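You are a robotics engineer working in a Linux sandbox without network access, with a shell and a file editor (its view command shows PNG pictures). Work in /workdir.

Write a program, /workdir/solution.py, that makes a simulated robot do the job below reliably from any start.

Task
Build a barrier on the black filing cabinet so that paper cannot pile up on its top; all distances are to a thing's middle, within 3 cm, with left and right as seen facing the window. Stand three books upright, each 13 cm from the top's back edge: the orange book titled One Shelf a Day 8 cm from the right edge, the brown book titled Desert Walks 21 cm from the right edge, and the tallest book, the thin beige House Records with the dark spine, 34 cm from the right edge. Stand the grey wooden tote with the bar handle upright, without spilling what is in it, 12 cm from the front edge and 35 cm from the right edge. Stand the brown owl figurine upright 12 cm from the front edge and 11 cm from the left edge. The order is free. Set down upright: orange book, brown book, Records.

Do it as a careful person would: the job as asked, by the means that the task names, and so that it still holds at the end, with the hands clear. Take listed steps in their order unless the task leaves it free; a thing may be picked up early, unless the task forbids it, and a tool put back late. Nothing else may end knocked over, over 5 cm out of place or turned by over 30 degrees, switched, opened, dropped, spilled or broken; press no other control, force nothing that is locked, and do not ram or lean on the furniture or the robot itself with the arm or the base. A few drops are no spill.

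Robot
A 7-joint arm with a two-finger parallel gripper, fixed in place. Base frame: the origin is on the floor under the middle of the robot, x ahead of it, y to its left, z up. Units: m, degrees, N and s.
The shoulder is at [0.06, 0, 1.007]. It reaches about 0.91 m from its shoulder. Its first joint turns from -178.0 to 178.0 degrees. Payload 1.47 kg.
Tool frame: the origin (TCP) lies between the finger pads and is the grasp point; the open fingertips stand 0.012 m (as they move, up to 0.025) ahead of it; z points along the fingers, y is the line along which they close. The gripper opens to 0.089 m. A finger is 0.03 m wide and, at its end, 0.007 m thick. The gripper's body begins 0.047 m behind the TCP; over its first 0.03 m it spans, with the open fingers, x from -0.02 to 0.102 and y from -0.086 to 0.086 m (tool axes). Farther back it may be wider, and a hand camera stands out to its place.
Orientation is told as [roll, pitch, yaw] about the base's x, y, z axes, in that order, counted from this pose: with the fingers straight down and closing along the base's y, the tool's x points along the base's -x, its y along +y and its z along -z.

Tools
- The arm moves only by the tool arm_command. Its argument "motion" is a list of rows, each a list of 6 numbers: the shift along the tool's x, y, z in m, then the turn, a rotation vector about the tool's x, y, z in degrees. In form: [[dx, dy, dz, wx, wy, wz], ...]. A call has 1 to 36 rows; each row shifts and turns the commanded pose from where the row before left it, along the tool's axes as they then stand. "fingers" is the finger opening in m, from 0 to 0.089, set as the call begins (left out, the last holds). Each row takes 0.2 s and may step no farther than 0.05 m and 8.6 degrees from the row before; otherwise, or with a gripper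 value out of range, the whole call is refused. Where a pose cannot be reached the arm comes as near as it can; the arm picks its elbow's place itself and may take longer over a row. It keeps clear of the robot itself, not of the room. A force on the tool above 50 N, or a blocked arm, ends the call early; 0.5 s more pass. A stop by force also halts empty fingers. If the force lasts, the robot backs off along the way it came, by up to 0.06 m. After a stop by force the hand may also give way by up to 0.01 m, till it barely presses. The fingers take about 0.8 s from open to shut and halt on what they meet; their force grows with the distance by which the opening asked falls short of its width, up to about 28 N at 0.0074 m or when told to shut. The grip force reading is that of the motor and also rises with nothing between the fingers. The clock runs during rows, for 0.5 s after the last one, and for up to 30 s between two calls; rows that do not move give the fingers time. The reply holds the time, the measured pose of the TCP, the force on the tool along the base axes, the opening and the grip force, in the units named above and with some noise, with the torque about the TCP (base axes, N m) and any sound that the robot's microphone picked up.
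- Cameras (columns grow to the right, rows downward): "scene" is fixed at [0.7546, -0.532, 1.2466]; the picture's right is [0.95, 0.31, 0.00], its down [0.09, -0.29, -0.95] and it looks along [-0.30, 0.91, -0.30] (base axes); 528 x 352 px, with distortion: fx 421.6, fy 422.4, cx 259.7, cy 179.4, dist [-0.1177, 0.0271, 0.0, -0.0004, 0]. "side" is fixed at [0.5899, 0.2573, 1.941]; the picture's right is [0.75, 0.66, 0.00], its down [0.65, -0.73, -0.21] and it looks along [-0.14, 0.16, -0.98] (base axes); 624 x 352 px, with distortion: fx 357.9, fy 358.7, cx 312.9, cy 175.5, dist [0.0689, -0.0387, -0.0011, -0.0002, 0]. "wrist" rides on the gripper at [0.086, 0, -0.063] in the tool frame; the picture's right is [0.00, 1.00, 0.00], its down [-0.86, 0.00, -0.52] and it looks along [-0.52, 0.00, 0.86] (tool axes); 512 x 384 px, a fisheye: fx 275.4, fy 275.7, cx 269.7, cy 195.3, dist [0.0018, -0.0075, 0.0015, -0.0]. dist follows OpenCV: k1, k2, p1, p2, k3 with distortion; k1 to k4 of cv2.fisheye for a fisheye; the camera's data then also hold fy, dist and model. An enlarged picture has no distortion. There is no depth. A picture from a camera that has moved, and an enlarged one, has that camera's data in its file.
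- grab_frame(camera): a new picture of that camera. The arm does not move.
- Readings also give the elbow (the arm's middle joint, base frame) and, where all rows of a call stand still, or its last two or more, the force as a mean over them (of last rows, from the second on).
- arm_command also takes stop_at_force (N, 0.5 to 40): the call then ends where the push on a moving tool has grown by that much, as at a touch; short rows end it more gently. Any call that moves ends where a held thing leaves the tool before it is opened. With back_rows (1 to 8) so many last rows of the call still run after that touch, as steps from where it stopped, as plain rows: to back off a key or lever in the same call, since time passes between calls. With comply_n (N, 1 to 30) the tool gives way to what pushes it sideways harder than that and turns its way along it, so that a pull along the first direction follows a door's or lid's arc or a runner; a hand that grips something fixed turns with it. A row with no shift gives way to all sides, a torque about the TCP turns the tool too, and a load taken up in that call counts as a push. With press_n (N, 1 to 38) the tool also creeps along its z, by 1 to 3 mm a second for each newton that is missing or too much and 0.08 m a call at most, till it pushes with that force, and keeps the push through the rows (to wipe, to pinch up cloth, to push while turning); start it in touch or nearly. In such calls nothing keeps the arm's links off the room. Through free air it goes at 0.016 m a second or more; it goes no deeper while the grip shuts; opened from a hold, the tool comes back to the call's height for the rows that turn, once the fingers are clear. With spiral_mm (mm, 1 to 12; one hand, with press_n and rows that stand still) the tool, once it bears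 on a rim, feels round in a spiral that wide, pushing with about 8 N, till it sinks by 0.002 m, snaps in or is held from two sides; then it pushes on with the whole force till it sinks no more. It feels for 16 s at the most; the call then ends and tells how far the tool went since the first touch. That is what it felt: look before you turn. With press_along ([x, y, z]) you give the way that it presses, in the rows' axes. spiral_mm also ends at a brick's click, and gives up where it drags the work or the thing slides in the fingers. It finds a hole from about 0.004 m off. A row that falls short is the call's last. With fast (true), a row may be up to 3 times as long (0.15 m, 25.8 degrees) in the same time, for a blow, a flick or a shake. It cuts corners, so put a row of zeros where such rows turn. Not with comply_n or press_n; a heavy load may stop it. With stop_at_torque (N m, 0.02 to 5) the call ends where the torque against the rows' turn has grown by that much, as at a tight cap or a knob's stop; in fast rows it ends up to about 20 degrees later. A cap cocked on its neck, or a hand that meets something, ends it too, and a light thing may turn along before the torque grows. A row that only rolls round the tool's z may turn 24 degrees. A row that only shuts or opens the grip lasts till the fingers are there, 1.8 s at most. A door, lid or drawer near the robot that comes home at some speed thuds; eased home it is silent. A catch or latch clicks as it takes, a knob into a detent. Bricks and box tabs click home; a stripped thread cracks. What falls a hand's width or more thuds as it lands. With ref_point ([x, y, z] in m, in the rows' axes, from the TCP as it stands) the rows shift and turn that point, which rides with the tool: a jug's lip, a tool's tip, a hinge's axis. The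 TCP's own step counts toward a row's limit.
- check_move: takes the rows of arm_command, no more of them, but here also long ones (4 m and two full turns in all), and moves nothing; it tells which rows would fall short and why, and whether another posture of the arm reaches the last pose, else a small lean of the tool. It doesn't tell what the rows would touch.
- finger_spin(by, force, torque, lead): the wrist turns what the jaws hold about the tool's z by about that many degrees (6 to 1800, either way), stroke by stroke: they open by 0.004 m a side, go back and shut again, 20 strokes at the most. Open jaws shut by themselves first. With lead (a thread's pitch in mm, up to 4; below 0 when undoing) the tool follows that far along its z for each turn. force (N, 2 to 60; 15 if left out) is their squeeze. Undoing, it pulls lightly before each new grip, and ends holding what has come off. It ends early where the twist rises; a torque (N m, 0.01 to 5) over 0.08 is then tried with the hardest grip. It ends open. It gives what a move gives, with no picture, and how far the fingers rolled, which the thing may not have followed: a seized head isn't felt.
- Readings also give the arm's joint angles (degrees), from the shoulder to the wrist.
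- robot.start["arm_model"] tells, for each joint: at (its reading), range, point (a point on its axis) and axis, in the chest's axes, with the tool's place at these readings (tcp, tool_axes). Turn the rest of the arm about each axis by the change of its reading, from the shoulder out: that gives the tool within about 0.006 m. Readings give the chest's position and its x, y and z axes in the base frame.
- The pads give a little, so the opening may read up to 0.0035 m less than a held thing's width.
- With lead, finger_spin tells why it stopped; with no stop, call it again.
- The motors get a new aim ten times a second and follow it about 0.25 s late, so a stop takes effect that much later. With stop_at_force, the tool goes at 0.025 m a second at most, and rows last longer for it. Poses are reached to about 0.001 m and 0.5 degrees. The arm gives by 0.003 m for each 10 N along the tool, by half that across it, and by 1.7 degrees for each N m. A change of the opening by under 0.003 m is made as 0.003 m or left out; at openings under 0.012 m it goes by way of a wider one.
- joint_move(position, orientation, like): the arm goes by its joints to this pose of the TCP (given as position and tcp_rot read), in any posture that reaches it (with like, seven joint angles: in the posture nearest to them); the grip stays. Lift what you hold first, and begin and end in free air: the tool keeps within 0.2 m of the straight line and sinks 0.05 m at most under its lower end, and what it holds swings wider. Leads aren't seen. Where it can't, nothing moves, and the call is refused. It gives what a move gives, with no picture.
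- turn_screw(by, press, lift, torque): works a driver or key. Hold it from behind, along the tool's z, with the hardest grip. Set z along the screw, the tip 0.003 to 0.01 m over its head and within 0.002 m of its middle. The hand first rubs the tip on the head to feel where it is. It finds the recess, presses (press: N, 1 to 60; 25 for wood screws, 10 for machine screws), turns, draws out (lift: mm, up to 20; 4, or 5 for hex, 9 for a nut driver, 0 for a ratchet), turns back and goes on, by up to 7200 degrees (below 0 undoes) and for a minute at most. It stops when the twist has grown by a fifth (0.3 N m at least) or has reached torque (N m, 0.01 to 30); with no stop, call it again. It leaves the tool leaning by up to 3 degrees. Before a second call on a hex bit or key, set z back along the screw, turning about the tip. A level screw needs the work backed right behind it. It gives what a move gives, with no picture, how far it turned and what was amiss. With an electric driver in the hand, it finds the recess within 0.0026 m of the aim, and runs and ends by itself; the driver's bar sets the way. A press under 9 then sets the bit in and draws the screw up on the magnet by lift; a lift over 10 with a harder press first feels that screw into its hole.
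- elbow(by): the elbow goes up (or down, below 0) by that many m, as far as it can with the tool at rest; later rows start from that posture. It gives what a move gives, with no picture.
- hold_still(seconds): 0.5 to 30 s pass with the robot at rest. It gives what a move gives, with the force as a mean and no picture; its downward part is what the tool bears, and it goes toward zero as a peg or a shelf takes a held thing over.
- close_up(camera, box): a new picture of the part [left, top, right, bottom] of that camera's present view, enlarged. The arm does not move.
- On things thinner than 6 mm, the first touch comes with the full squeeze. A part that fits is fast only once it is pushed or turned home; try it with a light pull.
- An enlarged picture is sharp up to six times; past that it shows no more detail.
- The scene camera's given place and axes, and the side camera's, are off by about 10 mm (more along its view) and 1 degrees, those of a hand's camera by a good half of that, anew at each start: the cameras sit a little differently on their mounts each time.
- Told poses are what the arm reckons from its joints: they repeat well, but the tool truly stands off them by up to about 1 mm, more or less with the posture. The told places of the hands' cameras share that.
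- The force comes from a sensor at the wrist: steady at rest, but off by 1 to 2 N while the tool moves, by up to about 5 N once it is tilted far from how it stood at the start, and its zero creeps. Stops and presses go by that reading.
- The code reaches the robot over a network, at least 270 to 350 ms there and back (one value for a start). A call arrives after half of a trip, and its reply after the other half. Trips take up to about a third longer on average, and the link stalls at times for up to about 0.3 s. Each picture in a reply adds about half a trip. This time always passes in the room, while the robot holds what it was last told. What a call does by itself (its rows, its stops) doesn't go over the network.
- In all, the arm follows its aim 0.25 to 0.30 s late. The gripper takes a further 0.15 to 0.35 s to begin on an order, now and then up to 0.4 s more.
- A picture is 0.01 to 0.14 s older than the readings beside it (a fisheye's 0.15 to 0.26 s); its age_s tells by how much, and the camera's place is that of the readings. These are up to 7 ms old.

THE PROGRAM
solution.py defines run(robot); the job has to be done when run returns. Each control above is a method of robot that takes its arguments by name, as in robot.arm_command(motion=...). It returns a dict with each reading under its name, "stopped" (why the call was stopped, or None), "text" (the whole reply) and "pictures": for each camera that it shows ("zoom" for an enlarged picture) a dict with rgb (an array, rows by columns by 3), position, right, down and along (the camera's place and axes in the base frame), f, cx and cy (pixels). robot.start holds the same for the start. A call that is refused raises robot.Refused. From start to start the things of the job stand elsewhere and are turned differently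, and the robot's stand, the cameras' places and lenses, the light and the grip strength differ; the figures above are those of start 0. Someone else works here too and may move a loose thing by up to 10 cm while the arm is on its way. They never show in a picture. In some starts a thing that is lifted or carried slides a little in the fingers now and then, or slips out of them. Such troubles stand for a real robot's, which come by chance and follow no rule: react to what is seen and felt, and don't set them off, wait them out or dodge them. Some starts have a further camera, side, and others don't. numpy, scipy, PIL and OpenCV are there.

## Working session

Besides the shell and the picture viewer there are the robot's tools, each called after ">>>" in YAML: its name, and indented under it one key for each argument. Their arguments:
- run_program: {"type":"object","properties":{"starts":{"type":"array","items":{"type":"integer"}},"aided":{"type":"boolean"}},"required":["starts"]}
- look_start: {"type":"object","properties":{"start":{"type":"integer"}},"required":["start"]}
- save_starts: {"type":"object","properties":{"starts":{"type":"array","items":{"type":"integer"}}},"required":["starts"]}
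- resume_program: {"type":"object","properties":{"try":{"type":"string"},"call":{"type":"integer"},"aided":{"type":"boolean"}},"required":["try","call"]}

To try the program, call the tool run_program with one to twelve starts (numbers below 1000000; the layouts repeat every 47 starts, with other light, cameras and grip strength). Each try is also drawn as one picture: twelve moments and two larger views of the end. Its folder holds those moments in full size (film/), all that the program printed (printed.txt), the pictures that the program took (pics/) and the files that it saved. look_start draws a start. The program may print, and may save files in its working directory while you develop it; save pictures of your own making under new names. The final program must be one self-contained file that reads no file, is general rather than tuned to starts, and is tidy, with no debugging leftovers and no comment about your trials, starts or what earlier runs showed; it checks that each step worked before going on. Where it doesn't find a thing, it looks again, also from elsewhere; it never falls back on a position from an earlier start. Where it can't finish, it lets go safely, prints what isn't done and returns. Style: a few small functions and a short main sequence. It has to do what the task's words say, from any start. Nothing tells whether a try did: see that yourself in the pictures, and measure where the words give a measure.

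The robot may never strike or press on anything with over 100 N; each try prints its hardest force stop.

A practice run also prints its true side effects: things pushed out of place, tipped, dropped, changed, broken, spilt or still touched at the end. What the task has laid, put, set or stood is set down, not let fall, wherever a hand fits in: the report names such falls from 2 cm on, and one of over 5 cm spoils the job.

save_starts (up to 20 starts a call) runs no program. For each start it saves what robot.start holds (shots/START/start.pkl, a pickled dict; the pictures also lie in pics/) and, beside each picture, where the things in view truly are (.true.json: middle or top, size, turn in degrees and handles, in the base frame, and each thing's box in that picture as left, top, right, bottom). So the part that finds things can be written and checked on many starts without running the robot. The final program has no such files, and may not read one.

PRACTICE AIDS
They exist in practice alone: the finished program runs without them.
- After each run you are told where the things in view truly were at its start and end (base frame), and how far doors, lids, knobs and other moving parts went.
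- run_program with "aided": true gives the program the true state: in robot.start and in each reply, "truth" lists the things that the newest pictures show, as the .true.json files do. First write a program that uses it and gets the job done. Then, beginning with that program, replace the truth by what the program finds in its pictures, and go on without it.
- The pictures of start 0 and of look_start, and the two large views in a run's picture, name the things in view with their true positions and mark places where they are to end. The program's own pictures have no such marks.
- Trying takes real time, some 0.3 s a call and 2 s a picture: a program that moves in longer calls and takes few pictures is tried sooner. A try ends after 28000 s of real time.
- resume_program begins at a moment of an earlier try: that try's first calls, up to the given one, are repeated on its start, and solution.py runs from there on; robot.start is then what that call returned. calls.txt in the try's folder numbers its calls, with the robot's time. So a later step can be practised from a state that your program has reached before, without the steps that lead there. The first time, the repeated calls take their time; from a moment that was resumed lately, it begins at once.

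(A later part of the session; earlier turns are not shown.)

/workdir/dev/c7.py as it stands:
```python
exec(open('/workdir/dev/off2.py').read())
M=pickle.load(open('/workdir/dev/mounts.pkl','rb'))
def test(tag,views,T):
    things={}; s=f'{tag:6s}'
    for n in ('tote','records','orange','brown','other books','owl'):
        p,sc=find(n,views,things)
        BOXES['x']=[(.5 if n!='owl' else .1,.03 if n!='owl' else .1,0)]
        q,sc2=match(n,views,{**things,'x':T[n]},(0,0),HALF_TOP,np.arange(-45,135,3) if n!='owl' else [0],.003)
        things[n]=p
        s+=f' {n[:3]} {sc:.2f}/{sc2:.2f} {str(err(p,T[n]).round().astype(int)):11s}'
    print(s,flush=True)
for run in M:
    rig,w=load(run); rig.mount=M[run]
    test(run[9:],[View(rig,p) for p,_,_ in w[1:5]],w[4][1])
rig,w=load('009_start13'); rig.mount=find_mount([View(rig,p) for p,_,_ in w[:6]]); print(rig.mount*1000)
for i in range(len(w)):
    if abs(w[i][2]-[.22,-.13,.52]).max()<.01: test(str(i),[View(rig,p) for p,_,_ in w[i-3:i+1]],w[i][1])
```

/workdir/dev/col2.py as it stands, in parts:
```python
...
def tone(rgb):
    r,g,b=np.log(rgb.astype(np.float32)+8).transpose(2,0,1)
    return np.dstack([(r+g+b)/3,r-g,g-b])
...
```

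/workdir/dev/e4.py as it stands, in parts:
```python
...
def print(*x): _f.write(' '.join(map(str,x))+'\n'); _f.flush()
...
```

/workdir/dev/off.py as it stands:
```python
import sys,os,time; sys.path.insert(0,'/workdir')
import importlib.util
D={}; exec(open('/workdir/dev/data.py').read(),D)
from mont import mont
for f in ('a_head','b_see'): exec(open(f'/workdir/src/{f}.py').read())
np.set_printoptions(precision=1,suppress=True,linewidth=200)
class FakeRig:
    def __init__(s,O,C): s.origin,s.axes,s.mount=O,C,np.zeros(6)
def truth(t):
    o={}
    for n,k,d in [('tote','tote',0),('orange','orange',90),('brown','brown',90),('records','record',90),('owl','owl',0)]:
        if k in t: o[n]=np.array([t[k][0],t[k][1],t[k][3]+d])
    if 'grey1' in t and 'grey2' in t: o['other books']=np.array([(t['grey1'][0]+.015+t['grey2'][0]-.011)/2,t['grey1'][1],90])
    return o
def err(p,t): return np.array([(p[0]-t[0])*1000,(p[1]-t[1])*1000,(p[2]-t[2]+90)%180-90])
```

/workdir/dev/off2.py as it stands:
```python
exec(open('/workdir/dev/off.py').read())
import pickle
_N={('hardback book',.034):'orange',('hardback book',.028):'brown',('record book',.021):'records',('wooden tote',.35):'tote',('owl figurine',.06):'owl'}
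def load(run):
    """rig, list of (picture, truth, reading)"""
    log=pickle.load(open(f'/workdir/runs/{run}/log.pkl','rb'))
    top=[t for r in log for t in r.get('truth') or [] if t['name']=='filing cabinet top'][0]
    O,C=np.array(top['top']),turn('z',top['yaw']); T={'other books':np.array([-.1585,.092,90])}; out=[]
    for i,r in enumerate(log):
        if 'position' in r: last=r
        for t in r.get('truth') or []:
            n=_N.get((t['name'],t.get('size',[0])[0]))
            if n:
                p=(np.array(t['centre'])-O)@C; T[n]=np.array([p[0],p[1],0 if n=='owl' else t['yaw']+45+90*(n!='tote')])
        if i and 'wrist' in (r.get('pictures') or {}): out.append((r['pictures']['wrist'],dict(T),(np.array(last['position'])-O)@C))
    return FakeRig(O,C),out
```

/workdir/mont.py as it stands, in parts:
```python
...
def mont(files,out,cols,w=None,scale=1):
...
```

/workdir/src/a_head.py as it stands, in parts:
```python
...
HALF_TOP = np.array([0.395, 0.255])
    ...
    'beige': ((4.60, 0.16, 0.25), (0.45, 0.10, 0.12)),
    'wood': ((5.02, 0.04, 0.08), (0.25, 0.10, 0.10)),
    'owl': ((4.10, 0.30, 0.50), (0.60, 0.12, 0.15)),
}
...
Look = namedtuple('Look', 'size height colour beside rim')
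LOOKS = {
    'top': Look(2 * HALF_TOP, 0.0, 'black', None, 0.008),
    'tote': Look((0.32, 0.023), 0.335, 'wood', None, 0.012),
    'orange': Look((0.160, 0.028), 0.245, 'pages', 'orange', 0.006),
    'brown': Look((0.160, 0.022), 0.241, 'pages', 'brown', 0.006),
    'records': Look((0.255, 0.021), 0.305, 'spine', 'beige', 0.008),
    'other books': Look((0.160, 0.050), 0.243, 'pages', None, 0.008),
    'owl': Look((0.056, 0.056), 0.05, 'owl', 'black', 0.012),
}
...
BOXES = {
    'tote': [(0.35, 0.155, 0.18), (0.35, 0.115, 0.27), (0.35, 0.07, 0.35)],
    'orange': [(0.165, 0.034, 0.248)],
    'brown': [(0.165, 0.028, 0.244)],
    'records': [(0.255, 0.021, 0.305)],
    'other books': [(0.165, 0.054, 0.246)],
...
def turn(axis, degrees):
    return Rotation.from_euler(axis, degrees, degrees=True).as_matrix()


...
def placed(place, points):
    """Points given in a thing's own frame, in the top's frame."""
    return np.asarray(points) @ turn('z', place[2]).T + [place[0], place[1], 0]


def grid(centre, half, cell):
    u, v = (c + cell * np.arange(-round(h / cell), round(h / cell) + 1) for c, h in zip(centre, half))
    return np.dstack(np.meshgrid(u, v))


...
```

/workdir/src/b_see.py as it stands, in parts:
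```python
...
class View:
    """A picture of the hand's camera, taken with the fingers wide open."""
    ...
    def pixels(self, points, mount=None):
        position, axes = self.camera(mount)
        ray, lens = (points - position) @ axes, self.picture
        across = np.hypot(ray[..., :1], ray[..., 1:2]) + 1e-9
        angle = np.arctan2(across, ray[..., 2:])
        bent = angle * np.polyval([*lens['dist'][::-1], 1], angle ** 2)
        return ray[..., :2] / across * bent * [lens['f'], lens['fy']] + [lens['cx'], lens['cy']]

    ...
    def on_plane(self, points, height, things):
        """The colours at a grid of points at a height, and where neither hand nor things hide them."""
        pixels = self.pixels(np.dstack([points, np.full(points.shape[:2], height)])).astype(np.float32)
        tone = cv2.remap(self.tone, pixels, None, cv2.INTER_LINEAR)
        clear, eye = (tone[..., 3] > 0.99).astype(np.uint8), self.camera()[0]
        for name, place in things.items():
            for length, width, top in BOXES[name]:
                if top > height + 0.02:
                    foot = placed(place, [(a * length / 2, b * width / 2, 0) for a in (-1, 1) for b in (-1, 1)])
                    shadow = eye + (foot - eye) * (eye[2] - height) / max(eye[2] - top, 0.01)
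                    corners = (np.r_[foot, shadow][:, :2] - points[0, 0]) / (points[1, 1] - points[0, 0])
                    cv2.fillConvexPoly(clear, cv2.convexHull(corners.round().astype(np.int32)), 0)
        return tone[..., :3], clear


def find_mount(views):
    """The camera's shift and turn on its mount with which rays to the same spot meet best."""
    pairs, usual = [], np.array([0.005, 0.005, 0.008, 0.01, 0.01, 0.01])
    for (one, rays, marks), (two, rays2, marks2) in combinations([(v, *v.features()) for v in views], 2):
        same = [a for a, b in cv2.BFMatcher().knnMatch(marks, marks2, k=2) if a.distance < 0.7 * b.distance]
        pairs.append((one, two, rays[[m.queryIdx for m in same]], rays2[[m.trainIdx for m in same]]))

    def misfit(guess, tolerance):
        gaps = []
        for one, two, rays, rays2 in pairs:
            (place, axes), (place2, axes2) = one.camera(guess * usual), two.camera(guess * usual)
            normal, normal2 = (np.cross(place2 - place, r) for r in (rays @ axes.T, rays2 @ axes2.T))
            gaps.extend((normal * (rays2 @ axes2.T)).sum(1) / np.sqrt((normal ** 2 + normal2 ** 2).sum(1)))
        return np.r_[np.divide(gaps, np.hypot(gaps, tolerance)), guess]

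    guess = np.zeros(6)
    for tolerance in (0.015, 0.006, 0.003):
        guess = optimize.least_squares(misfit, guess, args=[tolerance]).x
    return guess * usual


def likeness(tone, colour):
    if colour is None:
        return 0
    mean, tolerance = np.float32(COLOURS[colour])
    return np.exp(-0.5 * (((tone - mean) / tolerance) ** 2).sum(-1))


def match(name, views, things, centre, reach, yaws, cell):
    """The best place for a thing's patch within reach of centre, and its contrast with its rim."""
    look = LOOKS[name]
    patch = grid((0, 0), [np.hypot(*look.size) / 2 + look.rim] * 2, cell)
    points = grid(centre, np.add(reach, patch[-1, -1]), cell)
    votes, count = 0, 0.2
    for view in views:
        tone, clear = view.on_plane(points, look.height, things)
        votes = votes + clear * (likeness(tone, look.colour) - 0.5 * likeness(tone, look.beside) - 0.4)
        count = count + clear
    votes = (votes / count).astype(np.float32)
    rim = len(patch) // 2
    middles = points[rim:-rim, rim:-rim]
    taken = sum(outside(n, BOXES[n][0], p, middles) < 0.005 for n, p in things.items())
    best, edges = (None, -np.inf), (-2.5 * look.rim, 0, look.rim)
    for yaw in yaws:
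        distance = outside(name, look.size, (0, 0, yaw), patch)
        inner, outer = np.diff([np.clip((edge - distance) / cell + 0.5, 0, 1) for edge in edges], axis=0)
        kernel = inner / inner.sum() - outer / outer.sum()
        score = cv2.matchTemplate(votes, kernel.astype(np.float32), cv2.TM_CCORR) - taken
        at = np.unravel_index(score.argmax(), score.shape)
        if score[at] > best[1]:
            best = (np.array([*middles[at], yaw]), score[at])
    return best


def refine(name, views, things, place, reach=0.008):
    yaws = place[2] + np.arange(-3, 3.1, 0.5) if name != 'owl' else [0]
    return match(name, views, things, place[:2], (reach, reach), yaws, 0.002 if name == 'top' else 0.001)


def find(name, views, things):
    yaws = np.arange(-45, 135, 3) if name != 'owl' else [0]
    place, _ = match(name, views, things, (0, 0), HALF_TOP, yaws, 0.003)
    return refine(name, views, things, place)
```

```bash
cd /workdir && sed -i 's/np.array(\[0.005, 0.005, 0.008, 0.01, 0.01, 0.01\])/np.array([0.008, 0.008, 0.015, 0.015, 0.015, 0.015])/; s/- 0.5 \* likeness(tone, look.beside)/- likeness(tone, look.beside)/' src/b_see.py && cat > dev/c9.py <<'EOF'
exec(open('/workdir/dev/off2.py').read())
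M={}
for run in ['010_start%d'%i for i in (1,3,7,11,19,23,25,28,33,36)]:
    rig,w=load(run); m=M[run]=find_mount([View(rig,p) for p,_,_ in w]); print(run,m[:3]*1000,np.degrees(m[3:])*10)
rig,w=load('009_start13'); V=[View(rig,p) for p,_,_ in w]
m=find_mount([V[i] for i in [0,1,2,3,4,15,20,25,30,60,65]]); print(m*1000)
pickle.dump(M,open('/workdir/dev/mounts.pkl','wb')); pickle.dump(m,open('/workdir/dev/m13.pkl','wb'))
EOF
python3 dev/c9.py; sed -i "s/rig.mount=find_mount(\[View(rig,p) for p,_,_ in w\[:6\]\])/rig.mount=pickle.load(open('\/workdir\/dev\/m13.pkl','rb'))/" dev/c7.py; python3 dev/c7.py
```

```text
010_start1 [-0.7  6.4 -1.9] [0.9 1.4 0.3]
010_start3 [6.4 2.6 1. ] [-0.6 -3.1  5.5]
010_start7 [ 4.1  0.4 -0.9] [0.  1.  0.6]
010_start11 [0.3 3.6 1.7] [-1.5  4.1 -2.6]
010_start19 [-0.1 12.6 -1.7] [-3.5  0.7 -3.6]
010_start23 [4.5 1.  6.2] [-4.5 -4.4  3.3]
010_start25 [ 3.5 -3.8  5. ] [ 3.2  1.2 -0.2]
010_start28 [-4.1  1.  16.1] [-2.1 -2.2 -1.1]
010_start33 [0.6 3.8 7.1] [-2.4  3.8  1.5]
010_start36 [ 2.9 -1.   0.4] [ 2.4  4.6 -5.8]
[-0.1 -1.2 12.1  2.8  2.7 -1.1]
1      tot 0.56/0.21 [-5  0  0]  rec 0.75/0.24 [2 2 0]     ora 0.85/0.57 [1 1 0]     bro 0.81/0.40 [0 0 0]     oth 0.59/0.39 [2 0 0]     owl 0.51/0.42 [0 1 0]    
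3      tot 0.58/0.22 [-6 -1  0]  rec 0.79/0.29 [ 1 -1  0]  ora 0.88/0.59 [ 0 -2  0]  bro 0.85/0.43 [-1 -3  0]  oth 0.62/0.42 [-1 -3  0]  owl 0.55/0.39 [-6  1  0] 
7      tot 0.58/0.28 [-7  2  0]  rec 0.57/0.19 [1 1 0]     ora 0.89/0.61 [0 1 0]     bro 0.84/0.43 [0 0 0]     oth 0.58/0.36 [-1  0  0]  owl 0.66/0.39 [-2  0  0] 
11     tot 0.58/0.26 [-4  0  0]  rec 0.75/0.26 [0 2 0]     ora 0.93/0.67 [-1  0  0]  bro 0.90/0.45 [-1  0  0]  oth 0.62/0.41 [-1  0  0]  owl 0.64/0.37 [-5  0  0] 
19     tot 0.59/0.25 [-3  0  0]  rec 0.79/0.26 [1 2 0]     ora 0.95/0.65 [0 0 0]     bro 0.96/0.46 [0 0 0]     oth 0.63/0.43 [-1  0  0]  owl 0.56/0.41 [-3  0  0] 
23     tot 0.61/0.28 [-9  0  0]  rec 0.68/0.22 [-1  0  0]  ora 0.97/0.64 [-2 -1  0]  bro 0.96/0.44 [-2 -1  0]  oth 0.65/0.41 [-3 -2  0]  owl 0.67/0.39 [-3  1  0] 
25     tot 0.58/0.27 [-3  3  0]  rec 0.67/0.26 [1 4 0]     ora 0.90/0.63 [-1  2  0]  bro 0.89/0.44 [-1  2  0]  oth 0.59/0.37 [-1  2  0]  owl 0.52/0.36 [-2  4  0] 
28     tot 0.57/0.28 [-7  2  0]  rec 0.58/0.22 [0 2 0]     ora 0.88/0.62 [ 1 -1  0]  bro 0.89/0.43 [-1 -1  0]  oth 0.59/0.37 [-2 -1  1]  owl 0.70/0.39 [0 1 0]    
33     tot 0.51/0.28 [-6  2  0]  rec 0.51/0.20 [1 2 0]     ora 0.88/0.61 [ 2 -1  0]  bro 0.87/0.42 [1 0 0]     oth 0.56/0.36 [-1  0  1]  owl 0.70/0.35 [-2 -2  0] 
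36     tot 0.60/0.19 [-8  3  0]  rec 0.80/0.24 [0 3 0]     ora 0.89/0.60 [1 1 0]     bro 0.85/0.43 [0 1 0]     oth 0.62/0.45 [-1  2  0]  owl 0.66/0.41 [-5  2  0] 
[-0.1 -1.2 12.1  2.8  2.7 -1.1]
4      tot 0.60/0.25 [-6  0  0]  rec 0.80/0.25 [0 1 0]     ora 0.87/0.64 [-1  1  0]  bro 0.79/0.39 [-1  1  0]  oth 0.59/0.40 [-2  0  0]  owl 0.51/0.40 [-9 -2  0] 
9      tot 0.57/0.25 [-9  1  0]  rec 0.77/0.24 [0 1 0]     ora 0.85/0.64 [-1  1  0]  bro 0.77/0.37 [-1  1  0]  oth 0.57/0.40 [-2  0  0]  owl 0.66/0.41 [0 0 0]    
14     tot 0.57/0.26 [-6  0  0]  rec 0.76/0.24 [0 1 0]     ora 0.86/0.64 [-1  1  0]  bro 0.78/0.38 [-1  1  0]  oth 0.56/0.37 [-2  0  0]  owl 0.52/0.39 [-2  1  0] 
19     tot 0.60/0.25 [3 1 0]     rec 0.76/0.25 [0 1 0]     ora 0.86/0.62 [-1  1  0]  bro 0.79/0.37 [-1  1  0]  oth 0.56/0.39 [-2  0  0]  owl 0.47/0.40 [ 2 -4  0] 
24     tot 0.38/0.26 [-14  -2   1] rec 0.80/0.25 [0 1 0]     ora 0.83/0.64 [0 1 0]     bro 0.83/0.37 [-1  1  0]  oth 0.55/0.38 [-2  0  0]  owl 0.44/0.29 [ 6 -6  0] 
29     tot 0.41/0.26 [-11   0   0] rec 0.81/0.25 [0 1 0]     ora 0.84/0.62 [0 1 0]     bro 0.82/0.38 [-1  1  0]  oth 0.58/0.45 [-2  0  0]  owl 0.55/0.32 [-12  -4   0]
34     tot 0.39/0.26 [-14  -2   0] rec 0.71/0.24 [0 1 0]     ora 0.81/0.64 [0 1 0]     bro 0.81/0.36 [-1  1  0]  oth 0.55/0.41 [-2  0  0]  owl 0.48/0.31 [-4 -1  0] 
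39     tot 0.38/0.27 [-12  -1   0] rec 0.74/0.24 [0 1 0]     ora 0.81/0.63 [0 1 0]     bro 0.80/0.37 [-1  1  0]  oth 0.54/0.41 [-2  0  0]  owl 0.48/0.31 [-18  -3   0]
44     tot 0.36/0.22 [5 3 0]     rec 0.81/0.24 [0 1 0]     ora 0.84/0.61 [1 1 0]     bro 0.79/0.37 [-1  1  0]  oth 0.53/0.39 [-2  0  0]  owl 0.50/0.30 [-6 -2  0] 
49     tot 0.40/0.25 [-12  -1   0] rec 0.82/0.25 [0 1 0]     ora 0.85/0.63 [0 1 0]     bro 0.83/0.39 [-1  1  0]  oth 0.58/0.42 [-2  0  0]  owl 0.52/0.32 [-5 -2  0] 
54     tot 0.38/0.27 [-14  -2   1] rec 0.77/0.24 [0 1 0]     ora 0.83/0.65 [0 1 0]     bro 0.82/0.37 [-1  1  0]  oth 0.55/0.41 [-2  0  0]  owl 0.49/0.30 [-2 -1  0] 
59     tot 0.56/0.25 [7 0 0]     rec 0.76/0.25 [0 1 0]     ora 0.87/0.60 [0 1 0]     bro 0.78/0.37 [-1  1  0]  oth 0.56/0.40 [-2  0  0]  owl 0.51/0.41 [-5 -2  0] 
64     tot 0.53/0.27 [4 0 0]     rec 0.74/0.25 [1 1 0]     ora 0.87/0.63 [1 1 0]     bro 0.79/0.38 [-1  2  0]  oth 0.56/0.42 [-1  1  0]  owl 0.50/0.39 [-17  -3   0]
69     tot 0.54/0.25 [ 3 -1  0]  rec 0.71/0.25 [1 1 0]     ora 0.88/0.77 [0 1 0]     bro 0.90/0.36 [0 1 0]     oth 0.53/0.38 [-2  0  0]  owl 0.49/0.30 [-18  -2   0]
74     tot 0.53/0.25 [ 3 -1  0]  rec 0.78/0.24 [0 1 0]     ora 0.74/0.73 [-372  -21    0] bro 0.58/0.56 [376  23   2] oth 0.55/0.39 [-2  0  0]  owl 0.51/0.37 [-17  -3   0]
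79     tot 0.53/0.25 [-1 -1  0]  rec 0.80/0.25 [0 1 0]     ora 0.79/0.69 [0 0 0]     bro 0.94/0.38 [0 0 0]     oth 0.52/0.39 [-2  0  0]  owl 0.52/0.31 [-18  -3   0]
84     tot 0.54/0.26 [ 4 -1  0]  rec 0.82/0.25 [0 0 0]     ora 0.80/0.70 [0 1 0]     bro 0.95/0.34 [0 0 0]     oth 0.50/0.39 [-2  0  0]  owl 0.53/0.35 [-1 -1  0] 
89     tot 0.53/0.27 [4 0 0]     rec 0.76/0.25 [0 2 0]     ora 0.80/0.70 [0 1 0]     bro 0.96/0.30 [0 0 0]     oth 0.40/0.40 [106 116 -88] owl 0.53/0.31 [0 0 0]    
94     tot 0.61/0.30 [ 3 -1  0]  rec 0.74/0.25 [0 2 0]     ora 0.81/0.71 [1 0 0]     bro 0.96/0.25 [0 0 0]     oth 0.37/0.37 [108 116 -88] owl 0.62/0.32 [-2 -2  0] 
```

```bash
cd /workdir && cat > dev/c10.py <<'EOF'
exec(open('/workdir/dev/off2.py').read())
M=pickle.load(open('/workdir/dev/mounts.pkl','rb')); ims=[]
sets=[]
for run in list(M)[1:4]:
    rig,w=load(run); rig.mount=M[run]; sets.append((run,[View(rig,p) for p,_,_ in w[1:5]],w[4][1]))
rig,w=load('009_start13'); rig.mount=pickle.load(open('/workdir/dev/m13.pkl','rb'))
for i in (4,19,39,74,94): sets.append((str(i),[View(rig,p) for p,_,_ in w[i-3:i+1]],w[i][1]))
for tag,views,T in sets:
    G=grid(T['owl'][:2],(.07,.07),.001); oth={n:p for n,p in T.items() if n!='owl'}; V=0;N=.2; L=[]
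    for v in views:
        px=v.pixels(np.dstack([G,np.full(G.shape[:2],.05)])).astype(np.float32)
        im=cv2.remap(v.picture['rgb'],px,None,cv2.INTER_LINEAR)[::-1,:,::-1].copy(); im=np.uint8(255*(im/255)**.7)
        t,c=v.on_plane(G,.05,oth); cv2.circle(im,(70,70),28,(0,255,0)); ims.append(im)
        L.append(cv2.cvtColor(np.uint8(255*np.where(c,likeness(t,'owl'),.3))[::-1],cv2.COLOR_GRAY2BGR))
        V=V+c*(likeness(t,'owl')-.4); N=N+c
    L.append(cv2.cvtColor(np.uint8(255*(V/N+.4))[::-1],cv2.COLOR_GRAY2BGR))
    for l in L: cv2.circle(l,(70,70),28,(0,255,0))
    ims+=L
mont(ims,'/workdir/v/o.png',9)
EOF
python3 dev/c10.py
```

```text
(no output)
```

View /workdir/v/o.png

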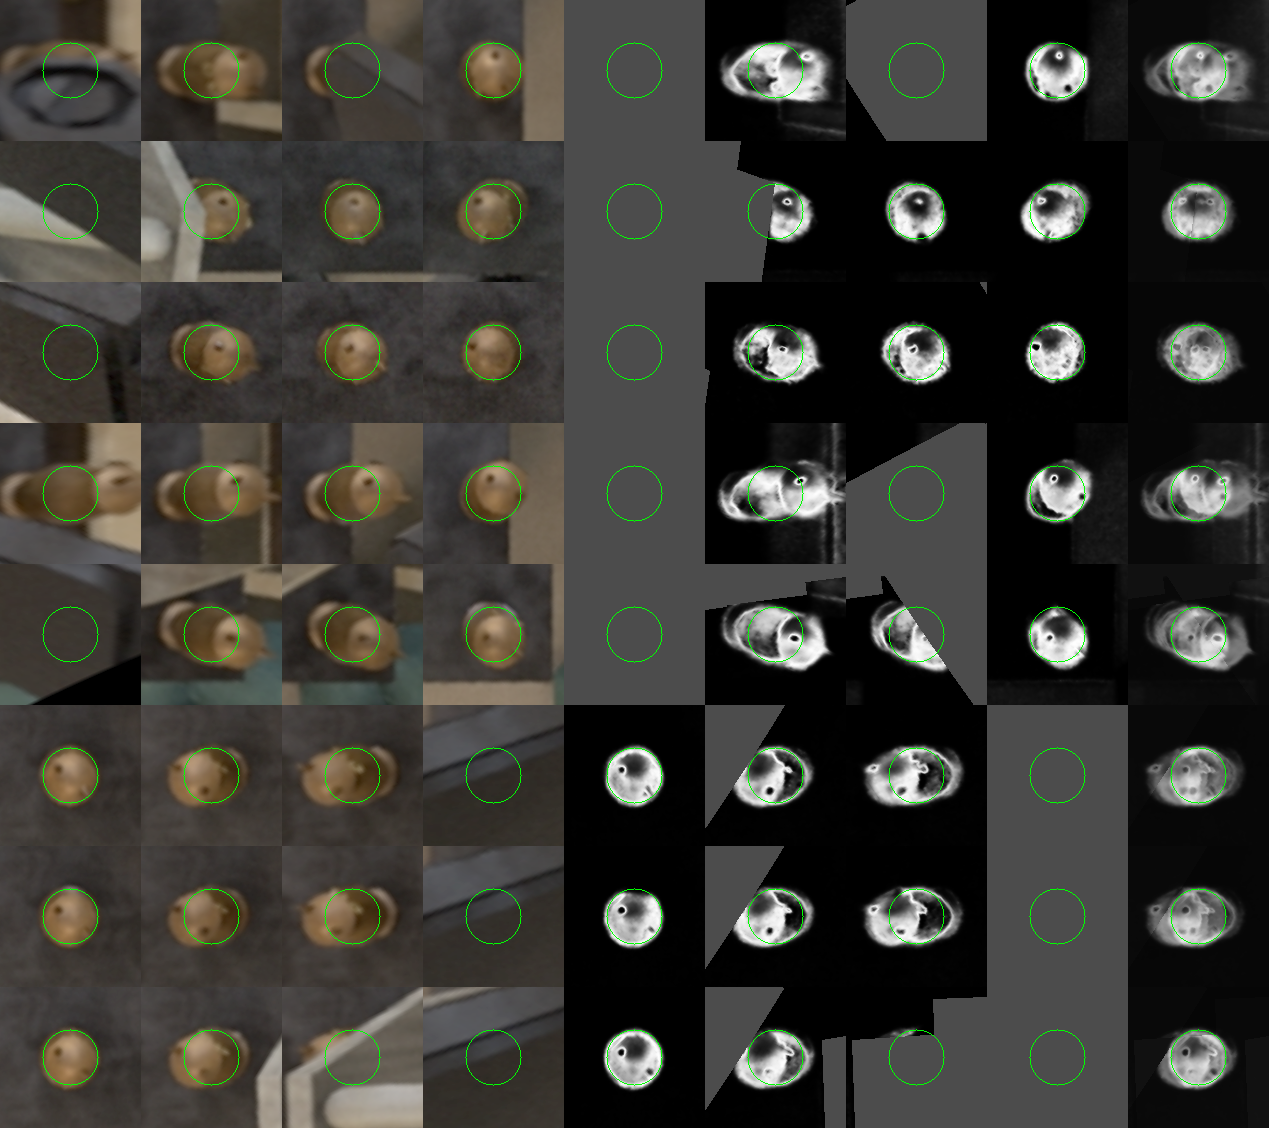

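```bash
cd /workdir && python3 - <<'EOF'
s=open('src/b_see.py').read()
s=s.replace('''        return tone[..., :3], clear
''','''        steepness = 1 / (1 + ((points - eye[:2]) ** 2).sum(-1) / (eye[2] - height) ** 2)
        return tone[..., :3], clear * steepness ** STEEP
''').replace("votes, count = 0, 0.2","votes, count = 0, EPS")
open('src/b_see.py','w').write(s)
s=open('src/a_head.py').read()
s=s.replace("'owl': ((4.10, 0.30, 0.50), (0.60, 0.12, 0.15))","'owl': ((4.20, 0.32, 0.50), (0.65, 0.13, 0.22))").replace("Look((0.056, 0.056), 0.05, 'owl', 'black', 0.012)","Look((0.060, 0.060), 0.05, 'owl', None, 0.012)")
s=s.replace("'wood': ((5.02, 0.04, 0.08), (0.25, 0.10, 0.10))","'wood': ((5.00, 0.05, 0.09), (0.27, 0.10, 0.10))")
open('src/a_head.py','w').write(s)
EOF
cat > dev/c7.py <<'EOF'
exec(open('/workdir/dev/off2.py').read())
M=pickle.load(open('/workdir/dev/mounts.pkl','rb'))
def test(tag,views,T):
    things={}; s=f'{tag:3s}'
    for n in ('tote','records','brown','orange','other books','owl'):
        p,sc=find(n,views,things)
        BOXES['x']=[(.5 if n!='owl' else .1,.03 if n!='owl' else .1,0)]
        q,sc2=match(n,views,{**things,'x':T[n]},(0,0),HALF_TOP,np.arange(-45,135,3) if n!='owl' else [0],.003)
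        things[n]=p
        s+=f' {n[:3]} {sc:.2f}/{sc2:.2f} {str(err(p,T[n]).round().astype(int)):13s}'
    print(s,flush=True)
sets=[]
for run in list(M)[::3]:
    rig,w=load(run); rig.mount=M[run]
    sets.append((run[9:],[View(rig,p) for p,_,_ in w[1:5]],w[4][1]))
rig,w=load('009_start13'); rig.mount=pickle.load(open('/workdir/dev/m13.pkl','rb'))
for i in (4,19,24,44,59,69,74,89,94): sets.append((str(i),[View(rig,p) for p,_,_ in w[i-3:i+1]],w[i][1]))
for STEEP,EPS in eval(sys.argv[1]):
    print(STEEP,EPS)
    for s in sets: test(*s)
EOF
python3 dev/c7.py "[(0,.2),(2,.05),(4,.02)]"
```

```text
0 0.2
1   tot 0.57/0.24 [-5  0  0]    rec 0.75/0.24 [2 2 0]       bro 0.81/0.54 [0 0 0]       ora 0.85/0.50 [1 1 0]       oth 0.59/0.39 [2 0 0]       owl 0.41/0.14 [ 3 -1  0]   
11  tot 0.58/0.27 [-4  0  0]    rec 0.75/0.26 [0 2 0]       bro 0.90/0.59 [-1  0  0]    ora 0.93/0.46 [-1  0  0]    oth 0.62/0.41 [-1  0  0]    owl 0.48/0.14 [-1 -1  0]   
25  tot 0.57/0.28 [-3  3  0]    rec 0.67/0.26 [1 4 0]       bro 0.89/0.59 [-1  2  0]    ora 0.90/0.42 [-1  2  0]    oth 0.59/0.37 [-1  2  0]    owl 0.45/0.14 [-1  1  0]   
36  tot 0.60/0.22 [-7  2  0]    rec 0.80/0.24 [0 3 0]       bro 0.85/0.60 [0 1 0]       ora 0.89/0.49 [1 1 0]       oth 0.62/0.45 [-1  2  0]    owl 0.52/0.14 [-1  0  0]   
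4   tot 0.58/0.26 [-7  0  0]    rec 0.80/0.25 [0 1 0]       bro 0.79/0.53 [-1  1  0]    ora 0.87/0.45 [-1  1  0]    oth 0.59/0.40 [-2  0  0]    owl 0.36/0.14 [2 1 0]      
19  tot 0.61/0.26 [4 1 0]       rec 0.76/0.25 [0 1 0]       bro 0.79/0.54 [-1  1  0]    ora 0.86/0.42 [-1  1  0]    oth 0.56/0.39 [-2  0  0]    owl 0.37/0.14 [ 3 -5  0]   
24  tot 0.38/0.26 [-13  -4   0] rec 0.80/0.25 [0 1 0]       bro 0.83/0.51 [-1  1  0]    ora 0.83/0.41 [0 1 0]       oth 0.55/0.38 [-2  0  0]    owl 0.39/0.14 [ 4 -4  0]   
44  tot 0.36/0.23 [-12  -4   0] rec 0.81/0.23 [0 1 0]       bro 0.79/0.51 [-1  1  0]    ora 0.81/0.39 [0 1 0]       oth 0.53/0.39 [-2  0  0]    owl 0.41/0.14 [-6 -2  0]   
59  tot 0.57/0.26 [7 0 0]       rec 0.76/0.25 [0 1 0]       bro 0.78/0.53 [-1  1  0]    ora 0.87/0.42 [0 1 0]       oth 0.56/0.40 [-2  0  0]    owl 0.42/0.14 [-3 -1  0]   
69  tot 0.51/0.25 [-6 -1  0]    rec 0.71/0.25 [1 1 0]       bro 0.90/0.48 [0 1 0]       ora 0.88/0.39 [0 1 0]       oth 0.53/0.38 [-2  0  0]    owl 0.40/0.13 [-2 -1  0]   
74  tot 0.53/0.26 [ 3 -1  0]    rec 0.78/0.24 [0 1 0]       bro 0.94/0.56 [0 1 0]       ora 0.78/0.42 [1 1 0]       oth 0.55/0.39 [-2  0  0]    owl 0.40/0.13 [-4 -2  0]   
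89  tot 0.53/0.28 [ 3 -1  0]    rec 0.76/0.25 [0 2 0]       bro 0.96/0.56 [0 0 0]       ora 0.80/0.38 [0 1 0]       oth 0.40/0.40 [106 116 -88] owl 0.42/0.13 [-1 -1  0]   
94  tot 0.61/0.29 [ 4 -1  0]    rec 0.74/0.25 [0 2 0]       bro 0.96/0.56 [0 0 0]       ora 0.81/0.35 [1 0 0]       oth 0.37/0.37 [108 116 -88] owl 0.50/0.12 [-2 -2  0]   
2 0.05
1   tot 0.58/0.24 [-2  0  0]    rec 0.79/0.20 [2 2 0]       bro 0.85/0.58 [0 0 0]       ora 0.88/0.53 [1 1 0]       oth 0.61/0.41 [2 1 0]       owl 0.46/0.15 [ 3 -1  0]   
11  tot 0.60/0.25 [ 2 -1  0]    rec 0.80/0.26 [0 1 0]       bro 0.95/0.63 [-1  0  0]    ora 0.96/0.49 [-1  0  0]    oth 0.65/0.46 [-1  0  0]    owl 0.52/0.15 [-1 -1  0]   
25  tot 0.58/0.27 [3 2 0]       rec 0.72/0.26 [1 4 0]       bro 0.93/0.61 [-1  2  0]    ora 0.94/0.45 [-1  2  0]    oth 0.63/0.40 [-1  2  0]    owl 0.52/0.15 [-1  1  0]   
36  tot 0.62/0.21 [-2  2  0]    rec 0.84/0.21 [0 3 0]       bro 0.89/0.62 [0 1 0]       ora 0.92/0.51 [1 1 0]       oth 0.64/0.47 [-1  2  0]    owl 0.56/0.15 [-1  0  0]   
4   tot 0.60/0.28 [ 0 -1  0]    rec 0.85/0.25 [0 1 0]       bro 0.88/0.58 [-1  1  0]    ora 0.92/0.47 [-1  1  0]    oth 0.63/0.42 [-1  0  0]    owl 0.42/0.16 [2 1 0]      
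19  tot 0.64/0.23 [4 1 0]       rec 0.80/0.23 [0 1 0]       bro 0.86/0.59 [-1  0  0]    ora 0.90/0.45 [-1  1  0]    oth 0.60/0.41 [-1  0  0]    owl 0.45/0.15 [ 3 -5  0]   
24  tot 0.36/0.27 [-15  -2   2] rec 0.85/0.21 [0 1 0]       bro 0.89/0.56 [-1  1  0]    ora 0.88/0.43 [0 1 0]       oth 0.59/0.40 [-1  0  0]    owl 0.47/0.15 [ 3 -4  0]   
44  tot 0.34/0.24 [-14  -2   2] rec 0.86/0.21 [0 1 0]       bro 0.84/0.56 [-1  1  0]    ora 0.86/0.43 [0 1 0]       oth 0.57/0.42 [-1  0  0]    owl 0.47/0.15 [-4 -2  0]   
59  tot 0.58/0.25 [13  0  0]    rec 0.80/0.22 [0 1 0]       bro 0.86/0.58 [-1  1  0]    ora 0.92/0.45 [0 1 0]       oth 0.60/0.41 [-2  0  0]    owl 0.48/0.15 [-2 -1  0]   
69  tot 0.53/0.26 [-6 -1  0]    rec 0.76/0.24 [1 1 0]       bro 0.94/0.53 [0 1 0]       ora 0.92/0.41 [-1  1  0]    oth 0.57/0.38 [-1  0  0]    owl 0.47/0.14 [-2 -1  0]   
74  tot 0.54/0.26 [ 3 -1  0]    rec 0.82/0.22 [0 1 0]       bro 0.97/0.53 [0 1 0]       ora 0.81/0.43 [0 1 0]       oth 0.58/0.40 [-2  0  0]    owl 0.47/0.14 [-3 -2  0]   
89  tot 0.55/0.27 [ 3 -1  0]    rec 0.78/0.23 [0 2 0]       bro 1.00/0.54 [0 0 0]       ora 0.84/0.39 [0 1 0]       oth 0.43/0.42 [106 117 -88] owl 0.49/0.14 [-1 -1  0]   
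94  tot 0.64/0.27 [ 4 -1  0]    rec 0.77/0.24 [0 2 0]       bro 0.99/0.55 [0 0 0]       ora 0.84/0.35 [0 0 0]       oth 0.40/0.40 [108 117 -88] owl 0.56/0.14 [-2 -2  0]   
4 0.02
1   tot 0.58/0.26 [ 8 -2  0]    rec 0.80/0.24 [2 1 0]       bro 0.86/0.60 [0 0 0]       ora 0.89/0.54 [1 1 0]       oth 0.62/0.43 [2 1 0]       owl 0.50/0.16 [ 2 -1  0]   
11  tot 0.61/0.25 [ 2 -1  0]    rec 0.82/0.28 [0 1 0]       bro 0.97/0.65 [-1  0  0]    ora 0.97/0.50 [-1  0  0]    oth 0.67/0.49 [-1  0  0]    owl 0.55/0.15 [-2  0  0]   
25  tot 0.58/0.26 [4 2 0]       rec 0.74/0.27 [0 3 0]       bro 0.94/0.62 [-1  2  0]    ora 0.95/0.46 [-1  2  0]    oth 0.64/0.43 [-1  2  0]    owl 0.53/0.15 [-1  1  0]   
36  tot 0.62/0.23 [4 1 0]       rec 0.86/0.26 [0 3 0]       bro 0.90/0.62 [0 1 0]       ora 0.93/0.52 [1 1 0]       oth 0.65/0.48 [-1  2  0]    owl 0.57/0.15 [-1  0  0]   
4   tot 0.60/0.31 [ 1 -1  0]    rec 0.87/0.27 [0 1 0]       bro 0.92/0.61 [-1  1  0]    ora 0.94/0.48 [-1  1  0]    oth 0.65/0.44 [-1  0  0]    owl 0.46/0.16 [2 2 0]      
19  tot 0.65/0.26 [5 1 0]       rec 0.82/0.26 [1 1 0]       bro 0.90/0.62 [-1  1  0]    ora 0.93/0.46 [-1  1  0]    oth 0.62/0.43 [-1  0  0]    owl 0.51/0.15 [ 2 -5  0]   
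24  tot 0.36/0.31 [-15  -1   2] rec 0.87/0.23 [1 1 0]       bro 0.92/0.59 [-1  1  0]    ora 0.90/0.45 [0 1 0]       oth 0.60/0.42 [-1  0  0]    owl 0.52/0.15 [ 3 -4  0]   
44  tot 0.33/0.27 [-15  -2   2] rec 0.88/0.24 [1 1 0]       bro 0.87/0.59 [-1  1  0]    ora 0.87/0.45 [0 1 0]       oth 0.59/0.43 [-1  0  0]    owl 0.51/0.15 [-3 -2  0]   
59  tot 0.59/0.28 [21  0  0]    rec 0.81/0.26 [1 1 0]       bro 0.90/0.60 [-1  1  0]    ora 0.94/0.46 [0 1 0]       oth 0.62/0.42 [-2  0  0]    owl 0.53/0.15 [-2 -1  0]   
69  tot 0.53/0.31 [-11  -2   0] rec 0.77/0.28 [1 1 0]       bro 0.95/0.56 [0 1 0]       ora 0.94/0.41 [-1  1  0]    oth 0.59/0.40 [-1  0  0]    owl 0.52/0.14 [-2 -1  0]   
74  tot 0.54/0.30 [ 3 -1  0]    rec 0.84/0.26 [1 1 0]       bro 0.97/0.52 [0 1 0]       ora 0.82/0.44 [0 1 0]       oth 0.60/0.42 [-2  0  0]    owl 0.51/0.15 [-2 -2  0]   
89  tot 0.56/0.28 [ 3 -1  0]    rec 0.77/0.25 [0 2 0]       bro 1.01/0.53 [0 0 0]       ora 0.85/0.40 [0 1 0]       oth 0.45/0.45 [106 118 -88] owl 0.53/0.15 [-1 -1  0]   
94  tot 0.64/0.29 [ 4 -1  0]    rec 0.77/0.28 [0 2 0]       bro 1.00/0.52 [0 0 0]       ora 0.85/0.35 [0 0 0]       oth 0.43/0.42 [108 118 -88] owl 0.59/0.14 [-2 -2  0]   
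```

```bash
cd /workdir && python3 - <<'EOF'
s=open('src/b_see.py').read()
s=s.replace('''        steepness = 1 / (1 + ((points - eye[:2]) ** 2).sum(-1) / (eye[2] - height) ** 2)
        return tone[..., :3], clear * steepness ** STEEP
''','''        return tone[..., :3], clear
''').replace("votes, count = 0, EPS","votes, count = 0, 0.2")
open('src/b_see.py','w').write(s)
EOF
cat > dev/c6.py <<'EOF'
exec(open('/workdir/dev/off2.py').read())
ims=[]
rig,w=load('009_start13'); rig.mount=pickle.load(open('/workdir/dev/m13.pkl','rb'))
for i in (24,59,94):
    T=w[i][1]; print(T['tote'])
    G=grid((0,0),(.22,.07),.001); P=placed(T['tote'],np.dstack([G,0*G[...,0]]))[...,:2]
    V=0;N=.2
    for p,_,_ in w[i-3:i+1]:
        v=View(rig,p)
        px=v.pixels(np.dstack([P,np.full(P.shape[:2],.335)])).astype(np.float32)
        im=cv2.remap(p['rgb'],px,None,cv2.INTER_LINEAR)[::-1,:,::-1].copy()
        for x in (45,220,395): cv2.line(im,(x,0),(x,10),(0,0,255))
        ims.append(im)
        t=cv2.remap(v.tone,px,None,cv2.INTER_LINEAR); c=t[...,3]>.99; V=V+c*(likeness(t[...,:3],'wood')-.4); N=N+c
    ims.append(cv2.cvtColor(np.uint8(255*(V/N+.4))[::-1],cv2.COLOR_GRAY2BGR))
ims=[ims[i+5*j] for i in range(5) for j in range(3)]
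mont(ims,'/workdir/v/o.png',3,scale=1.1)
EOF
python3 dev/c6.py
```

```text
[ 0.2  0.  22. ]
[ 0.2 -0.1  2. ]
[ 0.  -0.1  2. ]
```

View /workdir/v/o.png

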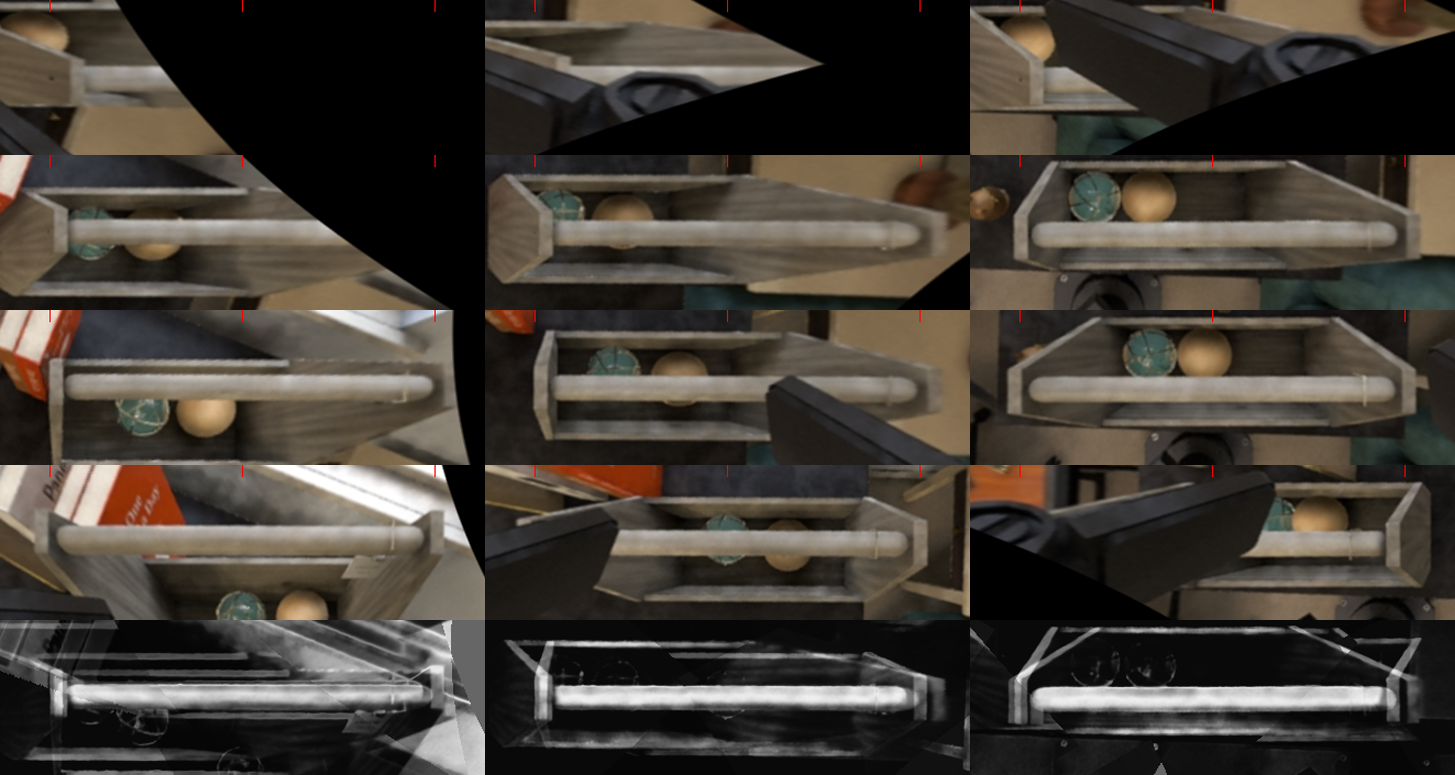

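```bash
cd /workdir && cat > dev/c11.py <<'EOF'
exec(open('/workdir/dev/off2.py').read())
M=pickle.load(open('/workdir/dev/mounts.pkl','rb'))
sets=[]
for run in list(M):
    rig,w=load(run); rig.mount=M[run]
    sets.append((run[9:],[View(rig,p) for p,_,_ in w[1:5]],w[4][1]))
rig,w=load('009_start13'); rig.mount=pickle.load(open('/workdir/dev/m13.pkl','rb'))
for i in (4,19,24,29,44,59,69,74,89,94): sets.append((str(i),[View(rig,p) for p,_,_ in w[i-3:i+1]],w[i][1]))
_o=outside
def test(tag):
    E=[];S=[]
    for _,views,T in sets:
        p,sc=refine('tote',views,{},T['tote'],.03); e=err(p,T['tote']); e[:2]=e[:2]@turn('z',T['tote'][2])[:2,:2]; E.append(e);S.append(sc)
    E=np.array(E); print(tag,'score %.2f %.2f'%(min(S),np.mean(S)),E[:,0].round().astype(int),abs(E[:,1:]).max(0),flush=True)
for h,L,W in [(.335,.32,.023),(.342,.32,.02),(.342,.35,.02),(.35,.35,.02)]:
    LOOKS['tote']=Look((L,W),h,'wood',None,.012); test((h,L,W))
def outside(name,size,place,points):
    d=_o(name,size,place,points)
    if name=='tote':
        local=abs((points-place[:2])@turn('z',place[2])[:2,:2])
        d=np.minimum(d,_o(name,(.014,.055),np.array([.168,0,0]),local))
    return d
for h,L,W,r in [(.342,.35,.02,.012),(.346,.35,.02,.012),(.35,.35,.02,.012),(.346,.35,.02,.008)]:
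    LOOKS['tote']=Look((L,W),h,'wood',None,r); test(('H',h,L,W,r))
EOF
python3 dev/c11.py
```

```text
(0.335, 0.32, 0.023) score 0.36 0.54 [ -3  -5  -8  -4  -7  -9  -7  -7  -9  -8  -7   2 -14 -12 -15   7   3   3   3   4] [3.6 1. ]
(0.342, 0.32, 0.02) score 0.42 0.56 [ -1  -1  -1  -2  -1  -7  -1   0   0  -1  -3   1 -14   2   3   3 -11   3   2   3] [4.  0.5]
(0.342, 0.35, 0.02) score 0.40 0.54 [ 17  -1   0  -3  -2  -1  -1  16  18  -1  17  16 -14 -14 -14 -16   2   1   1 -19] [4.  0.5]
(0.35, 0.35, 0.02) score 0.39 0.53 [  1   1   0  -1   0   0  -1   1   2   0   0  -1 -21 -22 -21   0   0   0   0  -1] [5.9 1. ]
('H', 0.342, 0.35, 0.02, 0.012) score 0.34 0.51 [ 0 -1  0 -2 -1 -1 -1  0  0 -1  1 -2  2  0  3  1  0  0  0 -2] [4.  0.5]
('H', 0.346, 0.35, 0.02, 0.012) score 0.35 0.51 [ 1  0  1 -1  0 -1 -1  0  1 -1  0 -2  1  0  1  1  0  0  0 -2] [5.  0.5]
('H', 0.35, 0.35, 0.02, 0.012) score 0.36 0.51 [ 1  1  0 -1  1  0 -1  1  2  0  0 -1  0  0  1  0 -1 -1 -1 -1] [5.9 0.5]
('H', 0.346, 0.35, 0.02, 0.008) score 0.37 0.51 [ 1  0  1 -1  0 -1 -1  0  1 -2  0 -2  0  0  1  1  0  0  0 -2] [5.  0.5]
```

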